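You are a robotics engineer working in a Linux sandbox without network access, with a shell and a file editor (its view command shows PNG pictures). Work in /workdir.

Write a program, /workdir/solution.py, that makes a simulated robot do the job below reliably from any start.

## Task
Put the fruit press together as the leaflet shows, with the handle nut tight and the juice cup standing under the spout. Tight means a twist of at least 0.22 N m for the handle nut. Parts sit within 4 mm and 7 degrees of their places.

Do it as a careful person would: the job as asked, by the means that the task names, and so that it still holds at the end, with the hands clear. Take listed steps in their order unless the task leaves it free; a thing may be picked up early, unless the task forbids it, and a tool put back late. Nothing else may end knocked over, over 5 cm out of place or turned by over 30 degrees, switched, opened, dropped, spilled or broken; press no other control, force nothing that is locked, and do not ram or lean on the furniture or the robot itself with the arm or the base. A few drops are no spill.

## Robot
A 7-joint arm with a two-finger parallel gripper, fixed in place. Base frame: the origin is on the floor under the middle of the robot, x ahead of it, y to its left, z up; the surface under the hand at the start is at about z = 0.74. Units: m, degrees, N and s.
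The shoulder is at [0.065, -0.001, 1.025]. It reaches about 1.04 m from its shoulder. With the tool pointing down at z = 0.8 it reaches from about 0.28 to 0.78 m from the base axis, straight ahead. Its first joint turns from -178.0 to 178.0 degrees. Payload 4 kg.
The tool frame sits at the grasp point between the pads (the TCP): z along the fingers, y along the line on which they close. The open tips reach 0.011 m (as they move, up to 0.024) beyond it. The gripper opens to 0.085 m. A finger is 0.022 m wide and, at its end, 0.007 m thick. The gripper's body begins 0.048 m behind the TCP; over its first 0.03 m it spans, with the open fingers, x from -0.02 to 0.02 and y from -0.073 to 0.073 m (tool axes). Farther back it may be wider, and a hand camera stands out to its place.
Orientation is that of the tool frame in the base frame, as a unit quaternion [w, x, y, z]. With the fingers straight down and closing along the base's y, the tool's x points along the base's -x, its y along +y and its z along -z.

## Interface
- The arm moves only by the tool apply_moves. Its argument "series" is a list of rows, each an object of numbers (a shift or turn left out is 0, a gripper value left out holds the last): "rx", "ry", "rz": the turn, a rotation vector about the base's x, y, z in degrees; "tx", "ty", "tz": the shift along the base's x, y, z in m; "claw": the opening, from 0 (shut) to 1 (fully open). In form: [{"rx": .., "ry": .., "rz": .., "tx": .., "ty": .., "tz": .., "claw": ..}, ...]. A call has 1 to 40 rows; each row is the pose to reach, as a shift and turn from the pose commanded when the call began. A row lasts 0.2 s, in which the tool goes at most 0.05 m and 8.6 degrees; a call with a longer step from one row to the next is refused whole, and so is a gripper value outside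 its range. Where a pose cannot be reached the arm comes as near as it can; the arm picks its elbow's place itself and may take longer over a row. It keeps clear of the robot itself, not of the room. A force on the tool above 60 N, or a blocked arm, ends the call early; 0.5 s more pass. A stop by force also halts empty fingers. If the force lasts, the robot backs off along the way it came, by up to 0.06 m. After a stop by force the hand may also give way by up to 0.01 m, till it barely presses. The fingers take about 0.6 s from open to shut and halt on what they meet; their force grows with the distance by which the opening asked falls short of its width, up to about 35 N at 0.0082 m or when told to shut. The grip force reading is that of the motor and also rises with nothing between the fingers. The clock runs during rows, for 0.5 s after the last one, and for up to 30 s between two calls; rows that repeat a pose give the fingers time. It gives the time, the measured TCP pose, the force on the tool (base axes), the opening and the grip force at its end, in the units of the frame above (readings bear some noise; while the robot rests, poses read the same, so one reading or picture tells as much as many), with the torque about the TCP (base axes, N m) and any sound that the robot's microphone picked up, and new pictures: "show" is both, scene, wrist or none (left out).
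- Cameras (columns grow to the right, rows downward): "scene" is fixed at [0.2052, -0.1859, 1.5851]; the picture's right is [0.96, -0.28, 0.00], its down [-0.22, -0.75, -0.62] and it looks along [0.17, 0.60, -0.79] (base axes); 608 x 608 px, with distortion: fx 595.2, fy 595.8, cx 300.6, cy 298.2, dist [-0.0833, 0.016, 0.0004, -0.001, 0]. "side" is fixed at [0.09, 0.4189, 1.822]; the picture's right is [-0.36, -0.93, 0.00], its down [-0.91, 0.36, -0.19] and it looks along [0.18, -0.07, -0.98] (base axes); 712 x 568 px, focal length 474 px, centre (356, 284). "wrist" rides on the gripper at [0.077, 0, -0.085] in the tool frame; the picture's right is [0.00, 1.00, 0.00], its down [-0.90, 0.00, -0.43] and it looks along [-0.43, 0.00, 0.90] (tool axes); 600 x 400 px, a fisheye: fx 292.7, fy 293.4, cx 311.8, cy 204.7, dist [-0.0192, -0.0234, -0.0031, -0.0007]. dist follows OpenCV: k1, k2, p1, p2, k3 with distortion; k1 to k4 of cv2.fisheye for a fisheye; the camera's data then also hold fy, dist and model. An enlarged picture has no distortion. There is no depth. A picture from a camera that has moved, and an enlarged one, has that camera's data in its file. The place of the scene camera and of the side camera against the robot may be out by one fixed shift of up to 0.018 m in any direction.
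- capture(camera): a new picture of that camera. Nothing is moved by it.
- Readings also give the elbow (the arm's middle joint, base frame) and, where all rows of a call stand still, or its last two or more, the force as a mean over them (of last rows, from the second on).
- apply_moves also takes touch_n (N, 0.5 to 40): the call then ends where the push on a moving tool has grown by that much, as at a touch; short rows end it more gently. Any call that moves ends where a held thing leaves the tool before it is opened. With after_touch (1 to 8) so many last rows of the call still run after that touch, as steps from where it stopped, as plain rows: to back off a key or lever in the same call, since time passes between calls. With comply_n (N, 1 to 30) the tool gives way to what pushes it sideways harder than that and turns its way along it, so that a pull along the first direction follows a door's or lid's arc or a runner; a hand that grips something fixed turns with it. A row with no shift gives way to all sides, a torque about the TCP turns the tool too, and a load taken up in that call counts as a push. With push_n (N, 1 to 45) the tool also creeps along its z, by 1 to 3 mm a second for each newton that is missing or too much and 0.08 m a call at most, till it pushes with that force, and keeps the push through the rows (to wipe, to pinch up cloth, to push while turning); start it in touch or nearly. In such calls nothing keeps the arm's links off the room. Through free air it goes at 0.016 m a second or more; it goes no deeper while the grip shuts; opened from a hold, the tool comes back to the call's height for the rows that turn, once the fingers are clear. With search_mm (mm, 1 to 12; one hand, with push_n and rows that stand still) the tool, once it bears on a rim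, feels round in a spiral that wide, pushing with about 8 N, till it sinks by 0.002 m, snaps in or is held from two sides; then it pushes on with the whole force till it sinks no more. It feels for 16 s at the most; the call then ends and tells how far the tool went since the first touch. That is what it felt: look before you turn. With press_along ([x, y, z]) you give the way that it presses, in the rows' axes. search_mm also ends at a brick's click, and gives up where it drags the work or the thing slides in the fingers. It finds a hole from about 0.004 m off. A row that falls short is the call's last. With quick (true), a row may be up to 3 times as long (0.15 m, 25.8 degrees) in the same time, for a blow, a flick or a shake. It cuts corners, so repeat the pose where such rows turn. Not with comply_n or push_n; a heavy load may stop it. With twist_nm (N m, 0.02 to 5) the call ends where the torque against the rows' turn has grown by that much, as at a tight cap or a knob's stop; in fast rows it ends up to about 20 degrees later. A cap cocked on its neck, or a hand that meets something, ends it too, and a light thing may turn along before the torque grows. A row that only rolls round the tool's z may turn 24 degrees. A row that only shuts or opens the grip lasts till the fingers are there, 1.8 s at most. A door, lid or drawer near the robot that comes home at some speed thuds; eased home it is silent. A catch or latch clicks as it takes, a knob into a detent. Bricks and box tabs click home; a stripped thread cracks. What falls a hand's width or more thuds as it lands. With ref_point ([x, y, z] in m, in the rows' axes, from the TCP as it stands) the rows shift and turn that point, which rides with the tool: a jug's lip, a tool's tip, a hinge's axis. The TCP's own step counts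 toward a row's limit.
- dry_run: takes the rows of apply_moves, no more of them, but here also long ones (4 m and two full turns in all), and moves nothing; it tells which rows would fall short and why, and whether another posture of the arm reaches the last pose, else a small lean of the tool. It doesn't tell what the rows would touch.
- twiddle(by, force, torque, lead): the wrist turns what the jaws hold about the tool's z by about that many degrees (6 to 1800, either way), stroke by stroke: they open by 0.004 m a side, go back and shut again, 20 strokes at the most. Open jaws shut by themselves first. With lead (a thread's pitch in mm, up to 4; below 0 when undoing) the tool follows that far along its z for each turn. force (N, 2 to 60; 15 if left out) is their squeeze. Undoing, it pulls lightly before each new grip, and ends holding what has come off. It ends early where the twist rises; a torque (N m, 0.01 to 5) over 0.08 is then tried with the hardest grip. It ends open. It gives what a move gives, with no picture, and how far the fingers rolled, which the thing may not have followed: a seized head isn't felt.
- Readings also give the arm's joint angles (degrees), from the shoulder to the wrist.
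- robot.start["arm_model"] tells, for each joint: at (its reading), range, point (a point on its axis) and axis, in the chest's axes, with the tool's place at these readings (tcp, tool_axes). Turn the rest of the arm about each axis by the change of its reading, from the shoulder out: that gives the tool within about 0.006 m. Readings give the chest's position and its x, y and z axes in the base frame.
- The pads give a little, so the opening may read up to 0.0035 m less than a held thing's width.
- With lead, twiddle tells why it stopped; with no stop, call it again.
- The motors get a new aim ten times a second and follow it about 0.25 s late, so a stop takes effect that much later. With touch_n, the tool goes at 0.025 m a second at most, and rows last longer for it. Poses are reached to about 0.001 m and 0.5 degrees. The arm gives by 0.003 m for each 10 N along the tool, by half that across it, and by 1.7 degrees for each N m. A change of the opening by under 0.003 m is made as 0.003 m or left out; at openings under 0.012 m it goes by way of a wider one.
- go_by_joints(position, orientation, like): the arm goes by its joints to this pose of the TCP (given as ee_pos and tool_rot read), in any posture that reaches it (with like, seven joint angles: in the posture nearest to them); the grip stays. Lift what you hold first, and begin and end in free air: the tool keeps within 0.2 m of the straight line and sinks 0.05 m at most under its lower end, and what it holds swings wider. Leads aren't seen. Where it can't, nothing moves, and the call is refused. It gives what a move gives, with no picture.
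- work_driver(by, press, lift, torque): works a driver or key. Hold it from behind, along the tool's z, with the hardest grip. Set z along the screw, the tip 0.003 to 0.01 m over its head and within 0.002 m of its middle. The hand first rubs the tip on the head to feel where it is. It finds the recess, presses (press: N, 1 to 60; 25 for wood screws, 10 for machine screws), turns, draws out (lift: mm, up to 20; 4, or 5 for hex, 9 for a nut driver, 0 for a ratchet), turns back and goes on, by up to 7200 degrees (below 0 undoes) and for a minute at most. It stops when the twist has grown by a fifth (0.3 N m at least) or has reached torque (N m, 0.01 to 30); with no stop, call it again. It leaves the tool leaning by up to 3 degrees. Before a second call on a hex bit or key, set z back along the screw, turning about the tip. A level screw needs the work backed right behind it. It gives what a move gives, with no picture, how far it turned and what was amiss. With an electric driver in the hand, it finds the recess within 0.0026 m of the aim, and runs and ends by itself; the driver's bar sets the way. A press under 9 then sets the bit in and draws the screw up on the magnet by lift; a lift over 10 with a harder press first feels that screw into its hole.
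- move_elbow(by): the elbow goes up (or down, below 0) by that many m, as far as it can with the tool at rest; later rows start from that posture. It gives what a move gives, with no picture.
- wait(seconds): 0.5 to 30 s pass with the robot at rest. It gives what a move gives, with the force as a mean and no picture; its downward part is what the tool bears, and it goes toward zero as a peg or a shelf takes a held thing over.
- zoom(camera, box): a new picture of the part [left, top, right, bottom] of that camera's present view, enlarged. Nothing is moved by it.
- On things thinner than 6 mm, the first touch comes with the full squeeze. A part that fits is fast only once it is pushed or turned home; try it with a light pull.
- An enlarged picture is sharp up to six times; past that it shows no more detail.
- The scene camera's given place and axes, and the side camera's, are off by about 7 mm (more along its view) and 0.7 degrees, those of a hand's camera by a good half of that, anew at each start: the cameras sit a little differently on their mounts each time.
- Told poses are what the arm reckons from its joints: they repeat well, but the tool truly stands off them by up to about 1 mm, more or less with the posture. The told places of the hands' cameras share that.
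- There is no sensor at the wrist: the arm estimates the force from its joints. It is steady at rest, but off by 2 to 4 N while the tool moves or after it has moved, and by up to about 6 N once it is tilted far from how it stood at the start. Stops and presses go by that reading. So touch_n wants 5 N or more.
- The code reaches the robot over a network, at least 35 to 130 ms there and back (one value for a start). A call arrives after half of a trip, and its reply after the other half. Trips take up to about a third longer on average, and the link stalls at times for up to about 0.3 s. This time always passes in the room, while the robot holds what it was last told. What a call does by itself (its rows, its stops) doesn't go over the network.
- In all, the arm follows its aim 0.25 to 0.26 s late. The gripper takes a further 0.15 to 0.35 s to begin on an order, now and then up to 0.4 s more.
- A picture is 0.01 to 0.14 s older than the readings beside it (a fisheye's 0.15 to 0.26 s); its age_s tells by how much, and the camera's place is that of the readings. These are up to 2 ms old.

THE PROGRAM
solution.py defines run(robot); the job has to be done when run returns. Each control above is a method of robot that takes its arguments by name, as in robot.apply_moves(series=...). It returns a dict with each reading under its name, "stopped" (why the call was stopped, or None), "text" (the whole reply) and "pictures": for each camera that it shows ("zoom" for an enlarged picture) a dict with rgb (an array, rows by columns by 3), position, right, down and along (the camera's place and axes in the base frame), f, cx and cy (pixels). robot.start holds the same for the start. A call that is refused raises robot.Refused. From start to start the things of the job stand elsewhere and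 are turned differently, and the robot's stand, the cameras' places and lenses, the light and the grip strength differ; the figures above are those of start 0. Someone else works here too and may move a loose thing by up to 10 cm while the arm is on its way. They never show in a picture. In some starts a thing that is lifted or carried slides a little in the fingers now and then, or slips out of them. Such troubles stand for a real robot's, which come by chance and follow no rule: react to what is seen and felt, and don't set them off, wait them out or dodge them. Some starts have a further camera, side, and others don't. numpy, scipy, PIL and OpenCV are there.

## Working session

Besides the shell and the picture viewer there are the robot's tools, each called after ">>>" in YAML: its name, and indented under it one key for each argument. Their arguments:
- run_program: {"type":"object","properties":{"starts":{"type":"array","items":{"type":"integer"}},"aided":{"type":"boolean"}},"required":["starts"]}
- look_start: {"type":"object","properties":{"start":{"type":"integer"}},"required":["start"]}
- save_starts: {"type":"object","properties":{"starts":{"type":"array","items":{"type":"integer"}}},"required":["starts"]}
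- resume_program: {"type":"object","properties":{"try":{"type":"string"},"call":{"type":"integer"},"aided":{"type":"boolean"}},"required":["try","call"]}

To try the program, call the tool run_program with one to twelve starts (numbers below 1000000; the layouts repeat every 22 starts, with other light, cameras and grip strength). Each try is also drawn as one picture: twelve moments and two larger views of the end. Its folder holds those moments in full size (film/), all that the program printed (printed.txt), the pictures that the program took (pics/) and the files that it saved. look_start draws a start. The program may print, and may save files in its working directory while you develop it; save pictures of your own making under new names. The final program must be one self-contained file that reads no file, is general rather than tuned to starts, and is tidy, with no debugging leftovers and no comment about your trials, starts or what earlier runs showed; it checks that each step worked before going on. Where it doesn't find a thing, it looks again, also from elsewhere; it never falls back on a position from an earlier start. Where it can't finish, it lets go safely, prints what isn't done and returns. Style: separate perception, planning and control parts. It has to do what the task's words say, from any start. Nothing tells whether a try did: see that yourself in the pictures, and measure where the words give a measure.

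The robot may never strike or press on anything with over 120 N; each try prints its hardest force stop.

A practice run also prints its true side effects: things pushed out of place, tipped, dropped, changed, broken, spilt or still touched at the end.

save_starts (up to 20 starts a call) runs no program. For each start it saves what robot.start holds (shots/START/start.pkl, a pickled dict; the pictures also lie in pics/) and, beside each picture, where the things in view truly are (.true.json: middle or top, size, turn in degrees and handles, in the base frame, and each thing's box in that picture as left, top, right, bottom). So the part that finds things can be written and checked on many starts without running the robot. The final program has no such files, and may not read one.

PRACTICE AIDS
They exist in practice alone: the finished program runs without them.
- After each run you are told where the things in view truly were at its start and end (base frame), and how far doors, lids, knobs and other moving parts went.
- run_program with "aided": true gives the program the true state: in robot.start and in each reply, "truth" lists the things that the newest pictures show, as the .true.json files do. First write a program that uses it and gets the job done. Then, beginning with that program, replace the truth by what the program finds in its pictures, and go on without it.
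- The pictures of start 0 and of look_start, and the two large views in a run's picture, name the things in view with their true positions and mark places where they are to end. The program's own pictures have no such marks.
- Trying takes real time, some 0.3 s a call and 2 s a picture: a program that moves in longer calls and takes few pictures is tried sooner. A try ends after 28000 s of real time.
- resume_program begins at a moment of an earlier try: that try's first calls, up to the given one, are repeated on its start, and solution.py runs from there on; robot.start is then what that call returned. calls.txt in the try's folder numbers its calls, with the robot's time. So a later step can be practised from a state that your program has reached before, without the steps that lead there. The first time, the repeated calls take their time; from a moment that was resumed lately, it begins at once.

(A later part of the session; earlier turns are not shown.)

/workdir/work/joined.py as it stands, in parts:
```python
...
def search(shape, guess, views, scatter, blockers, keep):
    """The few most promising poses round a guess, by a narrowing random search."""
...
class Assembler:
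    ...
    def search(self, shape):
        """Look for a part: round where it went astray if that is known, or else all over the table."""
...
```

View /workdir/work/m.png

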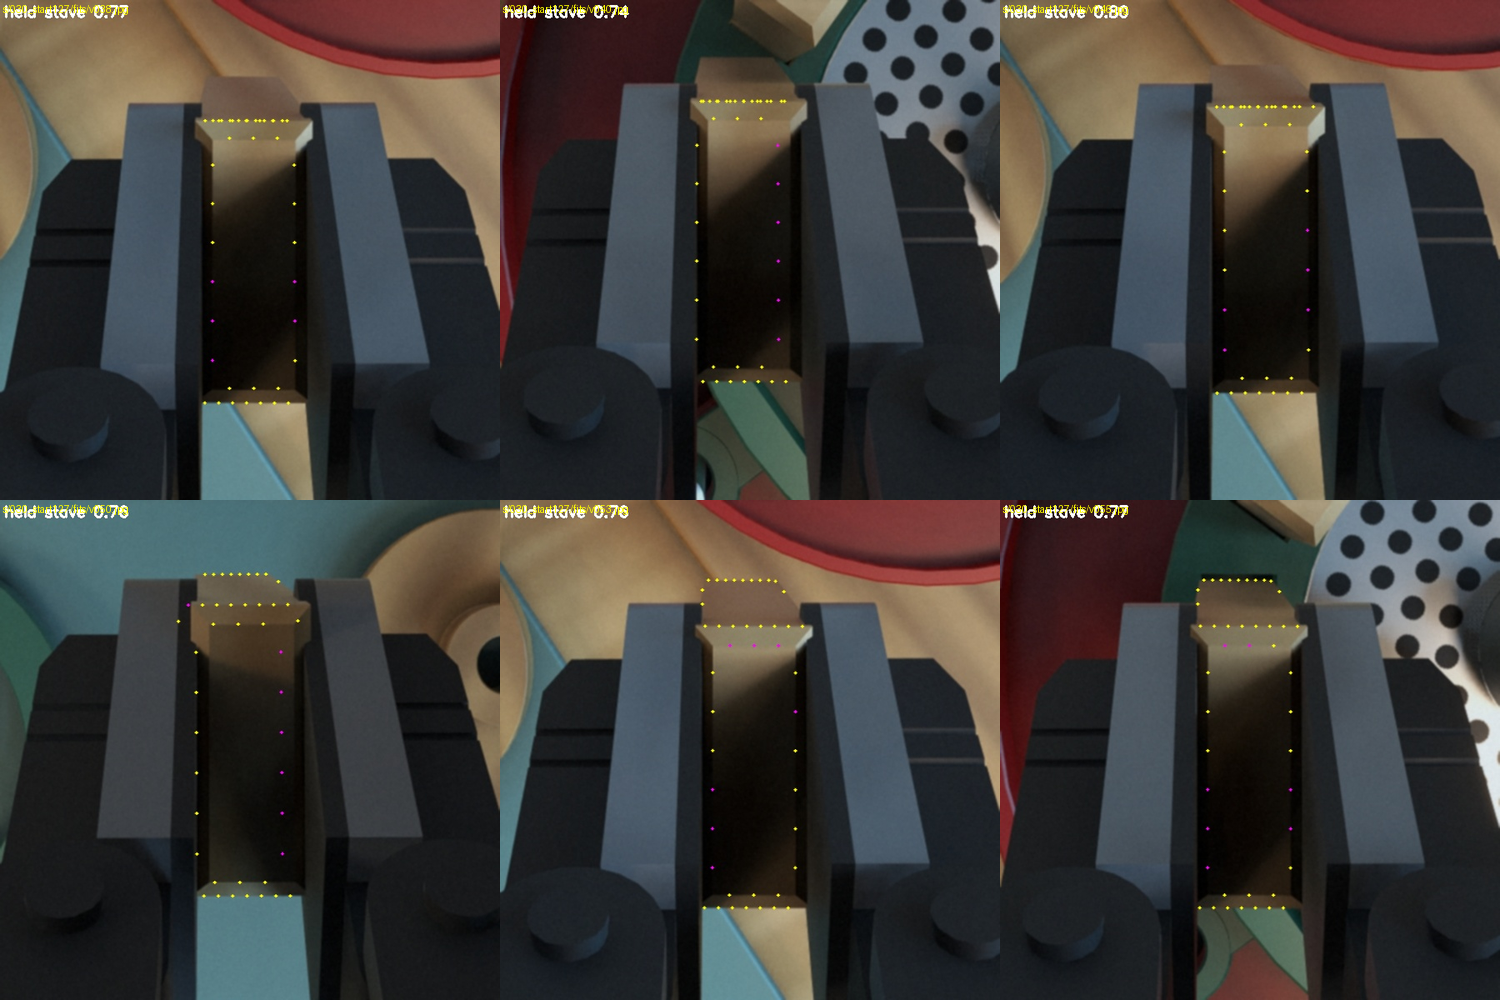

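```bash
cd /workdir; cat src/c_vision.py; ls work/*.py | tr '\n' ' '; cat work/t26.py | head -30
```

```text
# ======================================================================================
# Perception: pictures, and fitting the models' edges to them
# ======================================================================================

def camera_pose(picture):
    axes = np.array([picture["right"], picture["down"], picture["along"]], float).T
    return frame(Rotation.from_matrix(axes).as_matrix(), picture["position"])


class View:
    """An undistorted picture with the pose of its camera and of the hand in front of it."""

    def __init__(self, picture, mount=np.eye(4), tool=None, gap=OPEN_GAP):
        self.told, self.mount, self.tool, self.gap = camera_pose(picture), mount, tool, gap
        self.focal, self.centre = picture["f"], np.array([picture["cx"], picture["cy"]], float)
        lab = cv2.cvtColor(np.asarray(picture["rgb"], np.float32) / 255, cv2.COLOR_RGB2Lab)
        self.lab = cv2.GaussianBlur(lab, (0, 0), 0.9)
        self.size = np.array(lab.shape[1::-1])
        self._fields = {}

    @property
    def pose(self):
        return self.told @ self.mount

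    @property
    def eye(self):
        return self.pose[:3, 3]

    @cached_property
    def hand(self):
        """The hand's boxes that can hide something from its own camera."""
        return [] if self.tool is None else [b.at(self.tool) for b in hand_boxes(round(self.gap / MM))[:-6]]

    def project(self, points, pose=None):
        local = moved(inverse(self.pose if pose is None else pose), points)
        return local[..., :2] / np.maximum(local[..., 2:], 1e-3) * self.focal + self.centre

    def contains(self, pixels, border=4):
        return ((pixels > border) & (pixels < self.size - 1 - border)).all(-1)

    def on_level(self, pixel, z):
        way = self.pose[:3, :3] @ np.r_[(pixel - self.centre) / self.focal, 1.0]
        return self.eye + way * (z - self.eye[2]) / way[2]

    def pixel_size(self, point):
        return moved(inverse(self.pose), point)[2] / self.focal

    def sample(self, image, pixels, method=cv2.INTER_LINEAR):
        pixels = np.asarray(pixels, np.float32)
        return cv2.remap(image, pixels[..., 0], pixels[..., 1], method)

    def edge_normals(self, edges):
        pixels = self.project(edges[..., :3])
        along = unit(self.project(edges[..., :3] + 1e-4 * edges[..., 3:]) - pixels)
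        return pixels, along[..., ::-1] * [-1.0, 1.0]

    @cached_property
    def _gradients(self):
        return [cv2.Sobel(self.lab, cv2.CV_32F, *order, ksize=3) / 8 for order in ((1, 0), (0, 1))]

    @cached_property
    def faint(self):
        """The contrast of an edge that stands just clear of the picture's grain."""
        dx, dy = self._gradients
        return max(3 * float(np.percentile(np.sqrt((dx ** 2 + dy ** 2).sum(2))[::3, ::3], 40)), 1.0)

    def edge_field(self, blur):
        """Thinned edges as cosine and sine of twice their direction, spread over blur pixels."""
        if not self._fields:
            dx, dy = self._gradients
            cos, sin = (dx * dx - dy * dy).sum(2), 2 * (dx * dy).sum(2)
            power = np.hypot(cos, sin) + 1e-9
            angle = np.arctan2(sin, cos) / 2
            grid = np.stack(np.meshgrid(*map(np.arange, self.size)), -1)
            across = np.stack([np.cos(angle), np.sin(angle)], -1)
            ridge = (power >= self.sample(power, grid + across)) & (power > self.sample(power, grid - across))
            self._fields[0] = np.stack([cos, sin], -1) * (ridge / (power + (1.5 * self.faint) ** 2))[..., None]
        if blur not in self._fields:
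            self._fields[blur] = cv2.GaussianBlur(self._fields[0], (0, 0), blur) * np.float32(2.2 * blur)
        return self._fields[blur]

    def find_edges(self, pixels, normals, reach):
        """For each pixel the offset along its normal to the likeliest edge, and that edge's weight."""
        offsets = np.arange(-reach - 1.5, reach + 1.6, 0.5)
        rays = pixels[:, None] + offsets[:, None] * normals[:, None]
        aside = (normals[:, ::-1] * [-1.0, 1.0])[:, None]
        colours = sum(self.sample(self.lab, rays + k * aside, cv2.INTER_CUBIC) for k in (-2, 0, 2)) / 3
        slope = np.linalg.norm(colours[:, 2:] - colours[:, :-2], axis=2)
        before, here, after = slope[:, :-2], slope[:, 1:-1], slope[:, 2:]
        weight = here ** 2 / (here ** 2 + self.faint ** 2) * ((here > before) & (here >= after))
        best = (weight * here ** 0.25 * np.exp(-(offsets[2:-2] / reach) ** 2)).argmax(1)
        pick = np.arange(len(pixels)), best
        bend = np.minimum(before[pick] - 2 * here[pick] + after[pick], -1e-6)
        between = np.clip(0.5 * (before[pick] - after[pick]) / bend, -0.5, 0.5)
        return offsets[2:-2][best] + 0.5 * between, weight[pick]


@dataclass
class Fit:
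    pose: np.ndarray
    support: float          # share of the edges in sight that the pictures bear out
    weakest: float = 0.0    # that share among the edges that run in the worst direction
    seen: float = 0.0       # number of edge points in sight, for each picture


def spread(level=0.0, height=0.0, tilt=0.0, yaw=0.0):
    """Standard deviations of a pose along and about its own axes, from mm and degrees."""
    return np.r_[np.array([level, level, height]) * MM, np.radians([tilt, tilt, yaw])] + 1e-6


def visible_edges(shape, pose, view, blockers):
    """The shape's edge points, in its own frame, that the view can show."""
    eye = moved(inverse(pose), view.eye)
    edges = shape.outline(eye)
    edges = edges[view.contains(view.project(moved(pose, edges[:, :3])))]
    points = moved(pose, edges[:, :3])
    hidden = np.zeros(len(edges), bool)
    for solid in shape.solids:
        hidden |= solid.cuts(edges[:, :3], eye, -0.4 * MM)
    for solid in view.hand + list(blockers):
        hidden |= solid.cuts(points, view.eye, 0.8 * MM)
    return edges[~hidden]


def agreement(view, edges, poses, blur):
    """How well the edges lie on the picture's, for each of many poses."""
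    placed = np.einsum("hij,nkj->hnki", poses[:, :3, :3], edges.reshape(-1, 2, 3))
    placed[:, :, 0] += poses[:, None, :3, 3]
    pixels, normals = view.edge_normals(placed.reshape(len(poses), -1, 6))
    found = view.sample(view.edge_field(blur), pixels)
    x, y = normals[..., 0], normals[..., 1]
    return (found[..., 0] * (x * x - y * y) + found[..., 1] * 2 * x * y).sum(1)


def search(shape, guess, views, scatter, blockers, keep):
    """The few most promising poses round a guess, by a narrowing random search."""
    random = np.random.default_rng(0)
    sights = [(view, visible_edges(shape, guess, view, blockers)) for view in views]
    sights = [(view, edges[::len(edges) // 160 + 1]) for view, edges in sights if len(edges)]
    if not sights:
        return [guess]
    stride = max(scatter[:3].max(), MM) / min(view.pixel_size(moved(guess, shape.pivot)) for view in views)
    elite = np.zeros((1, 6))
    for scale in (1.0, 0.4, 0.15, 0.06):
        changes = elite[np.arange(900) % len(elite)]
        changes[len(elite):] += random.normal(size=(900 - len(elite), 6)) * scatter * scale
        local = np.tile(np.eye(4), (len(changes), 1, 1))
        local[:, :3, :3] = Rotation.from_rotvec(changes[:, 3:]).as_matrix()
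        local[:, :3, 3] = changes[:, :3] + shape.pivot - local[:, :3, :3] @ shape.pivot
        blur = 1.5 * 2 ** int(np.clip(round(np.log2(stride * scale / 4.5)), 0, 3))
        scores = sum(agreement(view, edges, guess @ local, blur) for view, edges in sights)
        order = list(np.argsort(-scores)[:200])
        chosen = []
        while order and len(chosen) < 24:
            chosen.append(order[0])
            apart = np.linalg.norm((changes[order] - changes[order[0]]) / scatter, axis=1)
            order = [index for index, gap in zip(order, apart) if gap > max(scale, 0.25)]
        elite = changes[chosen]
    return [nudged(guess, change, shape.pivot) for change in elite[:keep]]


def match(shape, pose, view, blockers, reach):
    """The visible edge points with the picture's edges next to them: points, pixels, normals, weights."""
    edges = visible_edges(shape, pose, view, blockers)
    if not len(edges):
        return edges[:, :3], np.zeros((0, 2)), np.zeros((0, 2)), np.zeros(0)
    pixels, normals = view.edge_normals(moved_edges(pose, edges))
    offsets, weights = view.find_edges(pixels, normals, reach)
    return edges[:, :3], pixels + offsets[:, None] * normals, normals, weights


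def misfit(view, matches, pose, camera=None):
    points, pixels, normals, _ = matches
    return ((view.project(moved(pose, points), camera) - pixels) * normals).sum(1)


def settle(residuals, weights, start, scatter, tolerance):
    """Robust least squares, with a prior that keeps the unknowns near zero."""
    values = start.copy()
    # Points on one edge err together, so all of them count as a few dozen measurements.
    trust = 40.0 / max(weights.sum(), 40.0) / 0.35 ** 2
    errors = residuals(values)
    slopes = np.array([(residuals(values + step) - errors) / 1e-5 for step in 1e-5 * np.eye(len(values))]).T
    for _ in range(5):
        left = errors + slopes @ (values - start)
        weighted = slopes.T * (trust * weights / (1 + (left / tolerance) ** 2) ** 2)
        values -= np.linalg.solve(weighted @ slopes + np.diag(scatter ** -2.0), weighted @ left + values / scatter ** 2)
    return values


def assess(shape, pose, views, blockers=()):
    borne, normals = np.zeros(0), np.zeros((0, 2))
    for view in views:
        matches = match(shape, pose, view, blockers, 2.0)
        allowed = max(1.0, 0.3 * MM / view.pixel_size(moved(pose, shape.pivot)))
        borne = np.r_[borne, matches[3] * np.exp(-(misfit(view, matches, pose) / allowed) ** 2)]
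        normals = np.r_[normals, matches[2]]
    shares = np.linalg.eigvals(np.linalg.solve(normals.T @ normals + np.eye(2), normals.T * borne @ normals))
    return Fit(pose, float(borne.sum() / max(len(borne), 25)), float(shares.real.min()), len(borne) / len(views))


def polish(shape, start, guess, views, scatter, blockers):
    """Pull the edges from the start pose onto those of the pictures; the guess is the prior."""
    local = inverse(guess) @ start
    change = np.r_[moved(local, shape.pivot) - shape.pivot, Rotation.from_matrix(local[:3, :3]).as_rotvec()]
    for reach in (5.0, 3.0, 2.0):
        found = [match(shape, nudged(guess, change, shape.pivot), view, blockers, reach) for view in views]

        def residuals(values):
            pose = nudged(guess, values, shape.pivot)
            return np.concatenate([misfit(view, matches, pose) for view, matches in zip(views, found)])

        change = settle(residuals, np.concatenate([m[3] for m in found]), change, scatter, 0.6 * reach)
    return assess(shape, nudged(guess, change, shape.pivot), views, blockers)


def locate(shape, guess, views, scatter, blockers=(), tries=3):
    """The pose near the guess at which the shape's edges fit the pictures best."""
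    if not shape.period:
        scatter = np.r_[scatter[:5], 1e-6]
    starts = search(shape, guess, views, scatter, blockers, tries)
    fits = [polish(shape, start, guess, views, scatter, blockers) for start in starts]
    fit = max(fits, key=lambda fit: fit.support * fit.seen ** 0.3)
    if len(views) == 1:
        return fit
    # The arm stands a little off its readings, so the last view has the last word.
    return locate(shape, fit.pose, views[-1:], np.minimum(scatter, spread(0.7, 0.5, 0.3, 0.4)), blockers, tries=2)


def best_yaw(shape, pose, view, count=1):
    """The pose turned about its axis to where the shape agrees best with the picture."""
    edges = shape.outline(moved(inverse(pose), view.eye))
    poses = np.array([pose @ turn("z", yaw) for yaw in np.arange(0.0, shape.period, 1.5)])
    scores = agreement(view, edges, poses, 1.5)
    peaks = np.flatnonzero((scores >= np.roll(scores, 1)) & (scores >= np.roll(scores, -1)))
    return list(poses[peaks[np.argsort(-scores[peaks])[:count]]])


def calibrate(views, poses):
    """The wrist camera's true seat and the base's pose, from the base as each view alone shows it."""
    guess, values = poses[0], np.zeros(12)
    scatter = np.r_[spread(20, 20, 0.15, 5), spread(6, 6, 0.6, 0.6)]
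    mounts = [view.mount for view in views]
    for reach in (2.0, 3.0, 2.0, 2.0):
        found = [match(BASE, pose, view, (), reach) for view, pose in zip(views, poses)]

        def residuals(trial):
            pose, mount = nudged(guess, trial[:6]), nudged(np.eye(4), trial[6:])
            return np.concatenate([misfit(view, m, pose, view.told @ mount) for view, m in zip(views, found)])

        for tolerance in (30.0, 5.0, 1.5):
            values = settle(residuals, np.concatenate([m[3] for m in found]), values, scatter, tolerance)
        poses = [nudged(guess, values[:6])] * len(views)
        for view in views:
            view.mount = nudged(np.eye(4), values[6:])
    mount, support = views[0].mount, min(assess(BASE, poses[0], [view]).support for view in views)
    for view, before in zip(views, mounts):
        view.mount = before
    return mount, Fit(poses[0], support)


class TopView:
    """A picture redrawn as seen from straight above, for sliding a part's outline across it."""
    CELL, MARGIN = 1.25 * MM, 80

    def __init__(self, view, middle, radius):
        self.view, self.middle, self.count = view, middle, int(radius / self.CELL)
        line_of_cells = np.arange(-self.count - self.MARGIN, self.count + self.MARGIN + 1) * self.CELL
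        self.grid = np.stack(np.meshgrid(line_of_cells, line_of_cells), -1) + self.middle[:2]
        self._layers = {}

    @classmethod
    def whole(cls, view, level):
        middle = view.on_level(view.size / 2, level)
        return cls(view, middle, 0.7 * min(view.size[0] * view.pixel_size(middle), 0.6))

    def layer(self, z):
        if z not in self._layers:
            pixels = self.view.project(np.dstack([self.grid, np.full(self.grid.shape[:2], z)]))
            self._layers[z] = cv2.split(self.view.sample(self.view.edge_field(2.0), pixels))
        return self._layers[z]

    def scores(self, edges):
        """Mean agreement of the edges (x and y from the part's middle, z as it is) at every cell."""
        _, normals = self.view.edge_normals(edges + np.r_[self.middle[:2], 0, 0, 0, 0])
        side = 2 * self.count + 1
        total = np.zeros((side, side), np.float32)
        for point, (x, y) in zip(edges, normals):
            column, row = np.round(point[:2] / self.CELL).astype(int) + self.MARGIN
            for layer, factor in zip(self.layer(2 * round(point[2] / 2, 3)), (x * x - y * y, 2 * x * y)):
                total = cv2.scaleAdd(layer[row:row + side, column:column + side], factor, total)
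        return total / len(edges)

    def spot(self, edges, poses, count):
        """The best places for the edges when they lie in one of the given poses, shifted sideways."""
        stack = np.array([self.scores(moved_edges(pose, edges)) for pose in poses])
        best = stack.max(0)
        rows, columns = np.nonzero((best >= cv2.dilate(best, np.ones((13, 13)))) & (best > 0.12))
        order = np.argsort(-best[rows, columns])[:count]
        return [(best[r, c], shift(*self.grid[r + self.MARGIN, c + self.MARGIN]) @ poses[stack[:, r, c].argmax()])
                for r, c in zip(rows[order], columns[order])]

work/case.py work/dev.py work/e1.py work/e2.py work/e3.py work/e4.py work/ed1.py work/ed2.py work/ed3.py work/ed4.py work/ed5.py work/ed6.py work/joined.py work/lib0.py work/ls_log.py work/m1.py work/m2.py work/m3.py work/m4.py work/m5.py work/m6.py work/m7.py work/meas.py work/mont.py work/seg.py work/show.py work/sub.py work/t1.py work/t10.py work/t11.py work/t12.py work/t13.py work/t14.py work/t15.py work/t16.py work/t17.py work/t18.py work/t19.py work/t2.py work/t20.py work/t21.py work/t22.py work/t23.py work/t24.py work/t25.py work/t26.py work/t27.py work/t28.py work/t29.py work/t3.py work/t30.py work/t31.py work/t32.py work/t33.py work/t34.py work/t4.py work/t40.py work/t5.py work/t6.py work/t7.py work/t8.py work/t9.py work/tab.py work/v1.py work/v2.py work/x_acc.py work/x_drop.py work/x_nut1.py work/x_nut2.py work/x_nut3.py work/x_nut4.py work/x_nut5.py work/x_nut6.py work/x_seat.py work/x_staves.py work/x_survey.py work/x_track.py from t19 import *
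def fviews(run,n):
    sh,v,W=fcase(run,n); c=pickle.load(open(f'../runs/{run}/cases/fallen{n:03d}.pkl','rb'))
    return sh,[View(dict(p,rgb=cv2.imdecode(p['jpg'],1)),m,t,g) for p,m,t,g in c['views']],W
if __name__=='__main__':
    fs=[]; run=sys.argv[1]
    for n in map(int,sys.argv[2:]):
        sh,V,W=fviews(run,n); t=time.time(); F=detect_fallen(V,sh,W); t=time.time()-t
        print(n,len(V),f'{t:.0f}s',[f'{(i.centre*1000).round().astype(int).tolist()} t{tilt(i.pose):.0f} q{i.quality:.2f}' for i in F][:3])
        im=overlay(V[-1],[(sh,i.pose) for i in F[:2]]); f=f'{n}.jpg'; cv2.imwrite(f,im[:,:,::-1]); fs.append(f)
    os.system('python3 mont.py m.png 4 400 '+' '.join(fs)+'; rm '+' '.join(fs))
```

```bash
cd /workdir/work; cat case.py | head -30; cat > t41.py <<'E'
import glob,re,numpy as np
rows=[]
for f in sorted(glob.glob('../runs/0[23]*/log.txt')):
    L=open(f).read().splitlines(); cur=[]
    for l in L:
        if 'gripped' in l: cur=[]
        m=re.search(r'(v\d+) held stave .* s([\d.]+)/.* n(\d+) d\[(.*)\] r\[(.*)\]',l)
        if m: cur.append((m[1],float(m[2]),int(m[3]),np.array(eval(m[4])),np.array(eval(m[5]))))
        m=re.search(r'lowered (\w+) h ([-\d.]+)',l)
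        if m and cur:
            rows.append((f.split('/')[2],cur,m[1],m[2])); cur=[]
print(len(rows), sum(r[2]=='False' for r in rows))
for run,cur,ok,h in rows:
    c=cur[0]
    if ok=='False' or np.linalg.norm(c[3])>2.0 or np.linalg.norm(c[4])>2.0:
        print(run,ok,h,' | '.join(f"{c[0]} s{c[1]} n{c[2]} d{c[3].tolist()} r{c[4][1]}" for c in cur))
E
python3 t41.py | cut -c1-220
```

```text
from dev import *
SH={k.name:k for k in list(KIT)+[BASE]}
def case(f):
    c=pickle.load(open(f,'rb')); V=[]
    for pic,mount,tool,gap in c['views']:
        V.append(View(dict(pic,rgb=cv2.imdecode(pic['jpg'],1)),mount,tool,gap))
    B=[(Box if n=='Box' else Tube)(**d) for n,d in c['blockers']]
    return SH[c['shape']],c,V,B
505 80
021_start23 False 11.0 v031 s0.74 n44 d[-0.2, 0.3, 0.2] r0.0 | v033 s0.75 n44 d[-0.0, 0.3, -0.0] r0.0
021_start23 False 11.1 v042 s0.83 n77 d[0.1, 1.2, 0.3] r0.0 | v044 s0.61 n73 d[-0.1, 0.6, 0.1] r0.1 | v044 s0.55 n71 d[0.3, 0.3, -0.4] r0.6
021_start23 False 10.2 v053 s0.82 n78 d[0.4, 1.2, 0.4] r0.1 | v055 s0.64 n71 d[0.0, 0.7, -0.0] r-0.1 | v055 s0.55 n71 d[-2.8, 1.1, 3.9] r-4.5
021_start23 True 0.2 v057 s0.68 n78 d[0.0, 0.4, -0.3] r-0.0 | v057 s0.68 n78 d[-0.0, 0.4, -0.3] r-0.0 | v059 s0.59 n99 d[-0.1, 1.1, 0.1] r0.0 | v059 s0.6 n96 d[-1.3, 1.4, 1.8] r-1.7
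021_start23 False 13.5 v064 s0.8 n79 d[0.6, 1.2, 0.5] r0.1 | v066 s0.63 n82 d[0.8, 0.4, -1.1] r1.1 | v066 s0.54 n75 d[5.2, 0.5, -5.3] r-4.3
021_start23 False 14.6 v068 s0.83 n74 d[-0.8, 1.2, 0.8] r-2.7 | v070 s0.54 n71 d[-0.5, 0.3, 0.6] r-0.7 | v070 s0.68 n82 d[1.3, 0.4, -1.8] r1.8
021_start23 False 14.0 v072 s0.74 n76 d[-1.1, 0.8, -0.1] r-0.2 | v074 s0.59 n78 d[1.1, 0.4, -1.6] r1.6 | v074 s0.64 n78 d[-0.1, 1.3, 0.0] r0.2
021_start23 False 10.7 v079 s0.8 n76 d[0.4, 1.2, 0.6] r0.2 | v081 s0.69 n77 d[-0.1, 1.2, 0.2] r0.0 | v081 s0.63 n72 d[0.1, 0.7, -0.0] r-0.1
021_start23 False 12.0 v083 s0.69 n78 d[0.3, 1.2, 0.6] r-0.5 | v083 s0.63 n71 d[0.4, 0.7, 0.4] r-0.5 | v085 s0.67 n72 d[-0.0, 0.7, -0.9] r0.3 | v085 s0.57 n70 d[-0.2, 0.5, -0.6] r0.4
021_start23 False 11.0 v090 s0.79 n82 d[0.6, 1.1, 0.2] r0.1 | v092 s0.69 n78 d[-0.2, 1.3, 0.2] r-0.4 | v092 s0.59 n71 d[-0.4, 0.3, 0.4] r-0.6
021_start23 False 10.7 v094 s0.82 n79 d[0.2, 1.1, -0.3] r0.1 | v096 s0.71 n79 d[0.0, 1.1, -0.1] r-0.0
021_start23 False 10.4 v101 s0.72 n79 d[0.5, 1.0, 0.1] r0.1 | v103 s0.56 n76 d[-1.1, 1.2, 1.5] r-1.7 | v103 s0.54 n74 d[-1.9, 1.2, 2.5] r-2.5
021_start23 True -0.5 v105 s0.76 n87 d[1.4, 0.8, -2.0] r1.7 | v107 s0.74 n82 d[-0.3, 1.4, 0.4] r0.0
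021_start23 True -1.3 v112 s0.81 n107 d[-0.2, 0.8, 0.1] r-0.1 | v114 s0.64 n122 d[0.1, 1.1, -0.1] r0.5 | v114 s0.47 n90 d[2.3, 0.4, -3.0] r2.4
021_start25 False 10.8 v052 s0.84 n71 d[-0.4, -0.5, 0.1] r-0.2 | v054 s0.68 n74 d[0.1, -0.4, -0.3] r-0.0 | v054 s0.68 n76 d[0.9, -0.5, -1.2] r1.1
021_start25 False 10.8 v056 s0.83 n66 d[-0.0, -0.4, -0.3] r-1.7 | v058 s0.72 n67 d[0.1, -0.4, -0.1] r-0.0
021_start25 True 0.4 v077 s0.82 n76 d[-1.0, -0.4, 2.6] r-0.0 | v079 s0.76 n76 d[0.1, -0.5, -0.1] r0.1
021_start25 False 14.6 v084 s0.87 n68 d[-0.7, -0.5, -0.0] r-0.2 | v086 s0.73 n78 d[1.4, -0.4, -1.9] r1.8
021_start25 True -0.2 v088 s0.79 n75 d[-1.4, -0.5, 4.5] r-3.2 | v090 s0.75 n72 d[-0.3, -0.4, 0.4] r-0.8
021_start25 True -0.1 v095 s0.85 n93 d[-0.7, -0.8, 0.4] r-0.1 | v097 s0.73 n79 d[-0.0, -0.5, 0.0] r-0.0
021_start34 False 14.1 v024 s0.9 n68 d[-0.9, -0.2, 2.6] r-1.3 | v026 s0.78 n76 d[1.1, -0.3, -1.6] r1.6
021_start34 True 0.2 v028 s0.91 n73 d[-1.0, -0.2, 1.2] r-1.7 | v030 s0.79 n73 d[-0.0, -0.2, 0.1] r0.0
021_start34 False 11.2 v049 s0.88 n66 d[-0.6, -0.3, -0.1] r-0.1 | v051 s0.73 n66 d[-0.0, -0.3, 0.0] r-0.0
021_start34 True -0.9 v053 s0.89 n63 d[0.0, -0.3, -0.3] r-1.6 | v055 s0.75 n63 d[0.1, -0.3, -0.1] r-0.0
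021_start34 False 11.5 v060 s0.86 n66 d[-0.1, -0.3, 0.1] r-0.1 | v062 s0.74 n66 d[0.0, -0.3, -0.0] r0.0
021_start34 True 0.2 v092 s0.84 n94 d[-0.5, -0.5, 2.7] r0.1 | v094 s0.71 n82 d[-0.2, -0.2, 0.3] r0.1
021_start35 False 10.9 v031 s0.89 n63 d[-0.8, 0.4, -1.6] r-0.1 | v033 s0.74 n63 d[0.0, 0.4, -0.1] r0.0
021_start35 False 10.3 v035 s0.92 n72 d[0.0, 0.3, -0.2] r-0.4 | v037 s0.78 n68 d[-0.2, 0.3, 0.3] r-0.5
021_start35 False 11.4 v049 s0.9 n62 d[-1.4, 0.4, 3.4] r-0.6 | v051 s0.79 n62 d[-0.0, 0.4, 0.1] r-0.0
021_start35 False 11.7 v053 s0.9 n64 d[-0.0, 0.4, -0.0] r-0.5 | v055 s0.83 n63 d[0.0, 0.5, -0.1] r0.0
021_start35 True -0.0 v060 s0.91 n63 d[-0.2, 0.4, 2.7] r-0.3 | v062 s0.78 n63 d[-0.0, 0.4, 0.1] r0.0
021_start35 False 10.2 v067 s0.93 n64 d[0.4, 0.4, 0.5] r0.0 | v069 s0.76 n64 d[0.0, 0.4, -0.1] r0.0
021_start35 False 11.8 v078 s0.9 n76 d[-0.6, 0.5, 0.8] r-0.0 | v080 s0.74 n76 d[-0.1, 0.5, 0.1] r0.0
021_start35 False 11.2 v082 s0.91 n75 d[0.1, 0.4, -0.3] r-0.3 | v084 s0.77 n75 d[-0.1, 0.4, 0.1] r0.0
021_start35 True 0.2 v096 s0.89 n76 d[-0.6, 0.4, 3.5] r0.2 | v098 s0.76 n77 d[-0.1, 0.4, 0.2] r0.1
021_start36 False 10.7 v045 s0.74 n65 d[-0.1, 0.4, -0.3] r-0.1 | v047 s0.68 n65 d[-0.0, 0.4, -0.0] r-0.0 | v047 s0.68 n65 d[-0.0, 0.4, -0.0] r-0.0
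021_start36 False 10.5 v063 s0.8 n65 d[-0.4, 0.4, -0.1] r-0.2 | v065 s0.73 n65 d[0.1, 0.4, -0.2] r-0.0
022_start23 False 12.7 v017 s0.74 n53 d[-0.5, 1.2, 0.4] r0.0 | v019 s0.73 n53 d[-0.0, 1.2, 0.0] r0.0
022_start23 False 12.6 v021 s0.75 n54 d[0.0, 1.1, 0.0] r-0.2 | v023 s0.78 n44 d[0.0, 0.3, -0.0] r0.0
022_start23 False 10.6 v035 s0.84 n76 d[0.3, 1.3, 0.4] r0.1 | v037 s0.78 n65 d[0.0, 1.2, -0.1] r-0.0
022_start23 False 11.4 v039 s0.82 n77 d[0.1, 1.3, -0.2] r-0.3 | v041 s0.78 n64 d[-0.1, 1.2, 0.1] r0.0
022_start23 False 10.9 v046 s0.83 n76 d[0.3, 1.2, 0.6] r0.1 | v048 s0.8 n60 d[0.1, 1.2, -0.1] r0.2
022_start23 False 11.7 v057 s0.81 n77 d[0.2, 1.2, 0.7] r0.1 | v059 s0.78 n63 d[-0.0, 1.2, 0.1] r0.0
024_start48 True 0.7 v066 s0.89 n76 d[-1.1, 0.4, 3.6] r-0.3 | v068 s0.9 n60 d[0.2, 0.4, -0.3] r0.4
024_start52 True 0.0 v035 s0.87 n69 d[-0.6, 0.1, 2.6] r-0.5 | v037 s0.88 n60 d[0.1, 0.1, -0.0] r-0.0
024_start52 True 0.6 v076 s0.89 n67 d[-0.5, 0.1, 3.2] r-0.6 | v078 s0.88 n55 d[0.0, 0.1, -0.1] r0.0
024_start59 True -0.5 v045 s0.84 n68 d[-0.6, -0.1, 3.7] r-0.6 | v047 s0.79 n57 d[0.1, -0.1, -0.0] r-0.0
024_start60 False 11.1 v031 s0.7 n74 d[-0.0, -0.3, 0.1] r0.7 | v033 s0.73 n55 d[0.1, -0.2, -0.3] r-0.0
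025_start62 False 12.0 v055 s0.86 n64 d[0.4, 0.4, 0.2] r0.5 | v057 s0.87 n54 d[0.1, 0.5, -0.4] r-0.2
025_start62 True -0.2 v059 s0.88 n71 d[0.1, 0.4, -0.7] r-0.4 | v061 s0.9 n53 d[0.1, 0.4, -0.1] r0.1
025_start62 True 0.0 v070 s0.59 n89 d[0.4, 0.4, 0.6] r-1.9 | v070 s0.84 n72 d[1.4, 0.4, 0.9] r-11.7 | v072 s0.88 n66 d[0.0, 0.4, 0.0] r0.0
025_start62 False 22.5 v094 s0.93 n80 d[0.4, 0.5, 1.0] r-0.0 | v096 s0.86 n59 d[0.0, 0.5, -0.2] r-0.3
025_start62 False 22.5 v098 s0.92 n74 d[0.1, 0.4, -0.8] r-2.9 | v100 s0.8 n58 d[0.2, 0.4, -0.5] r-0.1
025_start62 False 22.8 v102 s0.9 n73 d[0.3, 0.4, -1.2] r-2.9 | v104 s0.74 n54 d[0.1, 0.4, -0.3] r-0.2
025_start62 False 22.8 v113 s0.87 n63 d[-0.4, 0.5, 0.3] r-0.1 | v115 s0.81 n48 d[0.2, 0.5, -0.5] r-0.4
025_start62 False 23.0 v117 s0.87 n61 d[0.2, 0.4, -0.8] r-2.9 | v119 s0.8 n47 d[0.1, 0.5, -0.3] r-0.3
025_start62 False 22.7 v121 s0.82 n61 d[0.1, 0.4, -0.6] r-2.5 | v123 s0.83 n45 d[0.1, 0.3, -0.1] r-0.4
025_start62 False 23.0 v128 s0.78 n43 d[-0.1, 0.3, 0.2] r-0.2 | v130 s0.84 n35 d[0.2, 0.4, -0.1] r-0.6
025_start62 False 22.6 v132 s0.81 n42 d[0.5, 0.3, -0.3] r-2.4 | v134 s0.84 n36 d[0.7, 0.3, -0.7] r-0.6
025_start62 False 23.4 v136 s0.83 n44 d[0.7, 0.3, -0.6] r-0.5 | v138 s0.84 n36 d[0.1, 0.3, -0.2] r-0.0
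025_start62 False 22.7 v143 s0.78 n42 d[-0.7, -0.5, -0.4] r0.1 | v145 s0.78 n35 d[0.0, 0.4, 0.2] r-0.5
025_start62 False 22.3 v147 s0.79 n42 d[0.3, 0.3, -0.1] r-2.4 | v149 s0.8 n35 d[0.1, 0.3, -0.1] r-0.4
025_start62 False 22.9 v151 s0.77 n42 d[0.8, 0.3, -0.7] r-1.0 | v153 s0.88 n36 d[0.1, 0.3, -0.2] r-0.0
025_start62 False 22.9 v158 s0.76 n43 d[-0.5, 0.5, 0.0] r-0.1 | v160 s0.84 n34 d[0.1, 0.4, 0.0] r-0.4
025_start62 False 20.9 v162 s0.78 n44 d[1.3, 0.3, -1.2] r-3.0 | v164 s0.87 n36 d[-0.5, 0.3, 0.6] r-0.1
025_start62 False 23.9 v166 s0.84 n46 d[1.7, 0.3, -3.0] r-0.1 | v168 s0.87 n38 d[0.0, 0.3, -0.1] r0.0
025_start62 False 22.9 v173 s0.78 n42 d[-0.6, 0.3, 0.4] r-0.2 | v175 s0.82 n34 d[0.1, 0.3, -0.0] r-0.6
025_start62 False 23.0 v177 s0.83 n41 d[-0.2, 0.4, 0.8] r-2.2 | v179 s0.81 n34 d[0.1, 0.4, -0.1] r-0.3
025_start62 False 8.9 v181 s0.8 n42 d[0.8, -0.6, -0.8] r-1.0 | v183 s0.9 n35 d[0.1, 0.3, -0.2] r0.0
025_start63 True 0.2 v098 s0.85 n67 d[-0.4, -0.7, 3.0] r-0.4 | v100 s0.81 n53 d[-0.0, -0.7, 0.1] r-0.0
026_start52 True 0.2 v024 s0.84 n65 d[-0.3, -0.3, 2.3] r-0.2 | v026 s0.81 n52 d[-0.1, -0.3, 0.2] r0.0
026_start52 True -0.5 v059 s0.84 n64 d[-0.6, -0.3, 3.5] r-0.9 | v061 s0.88 n57 d[0.0, -0.3, -0.0] r-0.0
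026_start63 True -0.2 v038 s0.85 n90 d[0.0, -0.9, 1.8] r-0.2 | v040 s0.84 n73 d[0.0, -0.9, 0.0] r-0.0
026_start63 True 0.2 v059 s0.87 n88 d[-0.1, -0.8, 3.3] r0.0 | v061 s0.82 n71 d[-0.0, -0.8, 0.2] r0.0
027_start66 True 0.4 v033 s0.92 n77 d[-0.6, 0.1, 2.9] r0.1 | v035 s0.88 n76 d[-0.1, 0.1, 0.0] r0.1
027_start69 False 10.9 v106 s0.72 n56 d[-1.4, 0.9, 2.1] r0.0 | v108 s0.77 n56 d[-0.0, 0.9, 0.1] r0.0
027_start69 False 10.5 v110 s0.73 n57 d[0.2, 0.9, -0.5] r-0.1 | v112 s0.74 n57 d[0.0, 0.9, -0.0] r0.0
027_start73 False 12.0 v446 s0.86 n40 d[-0.5, -0.3, 0.4] r2.8 | v448 s0.86 n40 d[-0.1, -0.3, 0.1] r0.0
027_start73 False 11.5 v450 s0.84 n40 d[-0.1, -0.3, 0.3] r0.1 | v452 s0.84 n40 d[-0.0, -0.3, 0.0] r0.0
027_start73 False 9.8 v454 s0.79 n40 d[0.5, -0.3, -0.2] r0.1 | v456 s0.78 n40 d[-0.0, -0.3, 0.1] r0.0
028_start103 True -0.1 v035 s0.9 n67 d[0.1, -0.1, -0.3] r-0.4 | v037 s0.9 n67 d[-0.3, -0.1, 0.5] r1.1
028_start106 True -0.1 v066 s0.83 n97 d[0.3, 0.6, 4.0] r-0.0 | v068 s0.86 n62 d[-0.1, 0.3, 0.1] r0.0
028_start106 True 0.7 v096 s0.88 n67 d[-0.3, 0.3, 2.8] r0.1 | v098 s0.87 n50 d[0.1, 0.3, -0.2] r0.1
028_start89 True 0.6 v017 s0.89 n77 d[0.0, -0.2, 3.3] r0.0 | v019 s0.9 n77 d[-0.2, -0.2, 0.3] r0.1
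028_start92 False 10.9 v038 s0.82 n66 d[-0.1, 0.1, 0.5] r0.0 | v040 s0.79 n54 d[0.0, 0.1, -0.1] r0.0
028_start94 True 0.4 v017 s0.84 n79 d[-0.4, 0.5, 1.9] r-0.1 | v019 s0.85 n79 d[-0.1, 0.5, 0.1] r0.0
028_start94 False 11.1 v035 s0.8 n77 d[-0.0, 0.6, 0.3] r0.1 | v037 s0.78 n58 d[0.3, 0.6, -0.4] r0.2
028_start94 False 11.6 v060 s0.85 n79 d[-0.2, 0.3, 0.4] r-0.1 | v062 s0.79 n68 d[0.0, 0.3, -0.0] r0.0
028_start94 False 11.3 v064 s0.87 n76 d[0.1, 0.4, -0.3] r-1.3 | v066 s0.79 n66 d[-0.0, 0.4, 0.0] r0.0
028_start94 False 11.7 v078 s0.76 n79 d[-0.2, 0.7, -0.2] r-0.0 | v080 s0.8 n64 d[0.0, 0.6, 0.1] r-0.1
028_start96 True 0.2 v025 s0.85 n76 d[-0.4, 0.4, 2.6] r-0.4 | v027 s0.85 n76 d[-0.1, 0.4, 0.1] r0.0
028_start99 True -0.4 v031 s0.76 n102 d[-0.4, -1.1, 3.2] r0.2 | v033 s0.74 n90 d[1.8, -1.4, -2.5] r1.6
028_start99 True -0.1 v059 s0.82 n104 d[0.3, -1.1, 3.4] r0.3 | v061 s0.77 n90 d[-0.5, -1.0, 0.8] r0.2
028_start99 True -0.1 v066 s0.79 n105 d[-0.2, -1.1, 3.1] r0.5 | v068 s0.76 n81 d[1.5, -1.2, -1.9] r1.4
030_start113 False 11.3 v045 s0.86 n66 d[-0.2, 0.1, 0.4] r-0.0 | v047 s0.88 n50 d[0.0, 0.1, -0.1] r0.0
030_start113 True 0.2 v070 s0.87 n72 d[0.9, 0.1, -1.1] r2.3 | v072 s0.91 n63 d[0.1, 0.1, -0.1] r0.0
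030_start117 True -0.2 v038 s0.93 n70 d[-0.9, -0.0, 2.4] r0.0 | v040 s0.92 n58 d[0.0, -0.0, -0.1] r0.0
030_start117 False 10.8 v045 s0.8 n47 d[-0.3, -0.0, 0.3] r-0.2 | v047 s0.85 n48 d[-0.0, -0.0, 0.1] r0.0
030_start117 True 0.1 v070 s0.88 n71 d[-0.9, -0.0, 3.5] r-0.7 | v072 s0.88 n58 d[0.2, 0.0, -0.3] r-0.0
030_start120 False 11.5 v021 s0.88 n74 d[0.2, 0.1, -0.2] r-0.1 | v023 s0.88 n75 d[-0.0, 0.1, 0.1] r0.0
030_start127 False 11.3 v038 s0.77 n41 d[-0.5, 0.3, 1.5] r-4.7 | v040 s0.74 n42 d[-0.0, -0.6, -0.0] r-0.0
030_start127 False 11.7 v042 s0.79 n42 d[0.4, -0.6, -0.6] r0.0 | v044 s0.76 n41 d[-0.0, 0.3, 0.1] r0.0
030_start127 False 11.1 v046 s0.8 n42 d[0.3, 0.4, -1.5] r-0.3 | v048 s0.78 n42 d[0.1, 0.5, -0.2] r-0.0
030_start127 False 10.4 v074 s0.77 n41 d[-0.9, 0.4, 1.4] r-5.0 | v076 s0.76 n41 d[0.1, 0.4, -0.1] r0.0
030_start127 False 11.4 v078 s0.77 n42 d[0.2, -0.6, -0.3] r0.0 | v080 s0.77 n41 d[-0.0, 0.3, 0.1] r-0.0
030_start127 False 10.8 v082 s0.79 n42 d[0.7, 0.5, -1.8] r-0.2 | v084 s0.81 n45 d[0.6, 0.5, -0.9] r3.6
030_start127 False 10.2 v089 s0.78 n42 d[-0.7, -0.6, 1.5] r-5.0 | v091 s0.75 n41 d[0.1, 0.4, -0.1] r0.0
030_start127 False 10.9 v093 s0.79 n42 d[0.4, -0.6, -0.4] r0.1 | v095 s0.76 n42 d[0.0, -0.6, -0.0] r-0.0
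030_start127 False 10.0 v097 s0.78 n41 d[0.3, -0.6, -1.8] r-0.4 | v099 s0.77 n43 d[0.1, 0.5, -0.2] r-0.0
030_start127 False 10.4 v104 s0.75 n41 d[-1.2, 0.4, 1.4] r-5.1 | v106 s0.72 n41 d[-0.0, 0.4, 0.0] r-0.0
030_start127 False 10.9 v108 s0.77 n41 d[0.0, 0.4, -0.1] r-0.0 | v110 s0.8 n44 d[0.8, 0.3, -1.2] r5.0
030_start127 False 11.4 v112 s0.79 n43 d[1.2, 0.5, -2.5] r-0.2 | v114 s0.81 n44 d[0.6, 0.4, -0.9] r3.8
030_start5003 True 0.1 v059 s0.89 n82 d[0.0, 0.7, 2.3] r0.2 | v061 s0.88 n60 d[-0.6, 0.6, 1.1] r0.3
030_start7771 False 10.7 v024 s0.84 n75 d[-0.2, 0.3, 0.5] r-0.1 | v026 s0.83 n58 d[0.2, 0.3, -0.3] r0.0
030_start7771 True -0.1 v028 s0.86 n75 d[0.1, 0.3, -0.3] r-0.3 | v030 s0.83 n54 d[0.2, 0.3, -0.2] r0.2
030_start7771 False 11.9 v049 s0.85 n75 d[-0.5, 0.3, 0.4] r-0.2 | v051 s0.82 n63 d[0.1, 0.3, -0.2] r-0.0
030_start7771 False 12.1 v053 s0.84 n74 d[0.0, 0.3, -0.1] r-0.4 | v055 s0.83 n64 d[0.1, 0.3, -0.1] r-0.0
```

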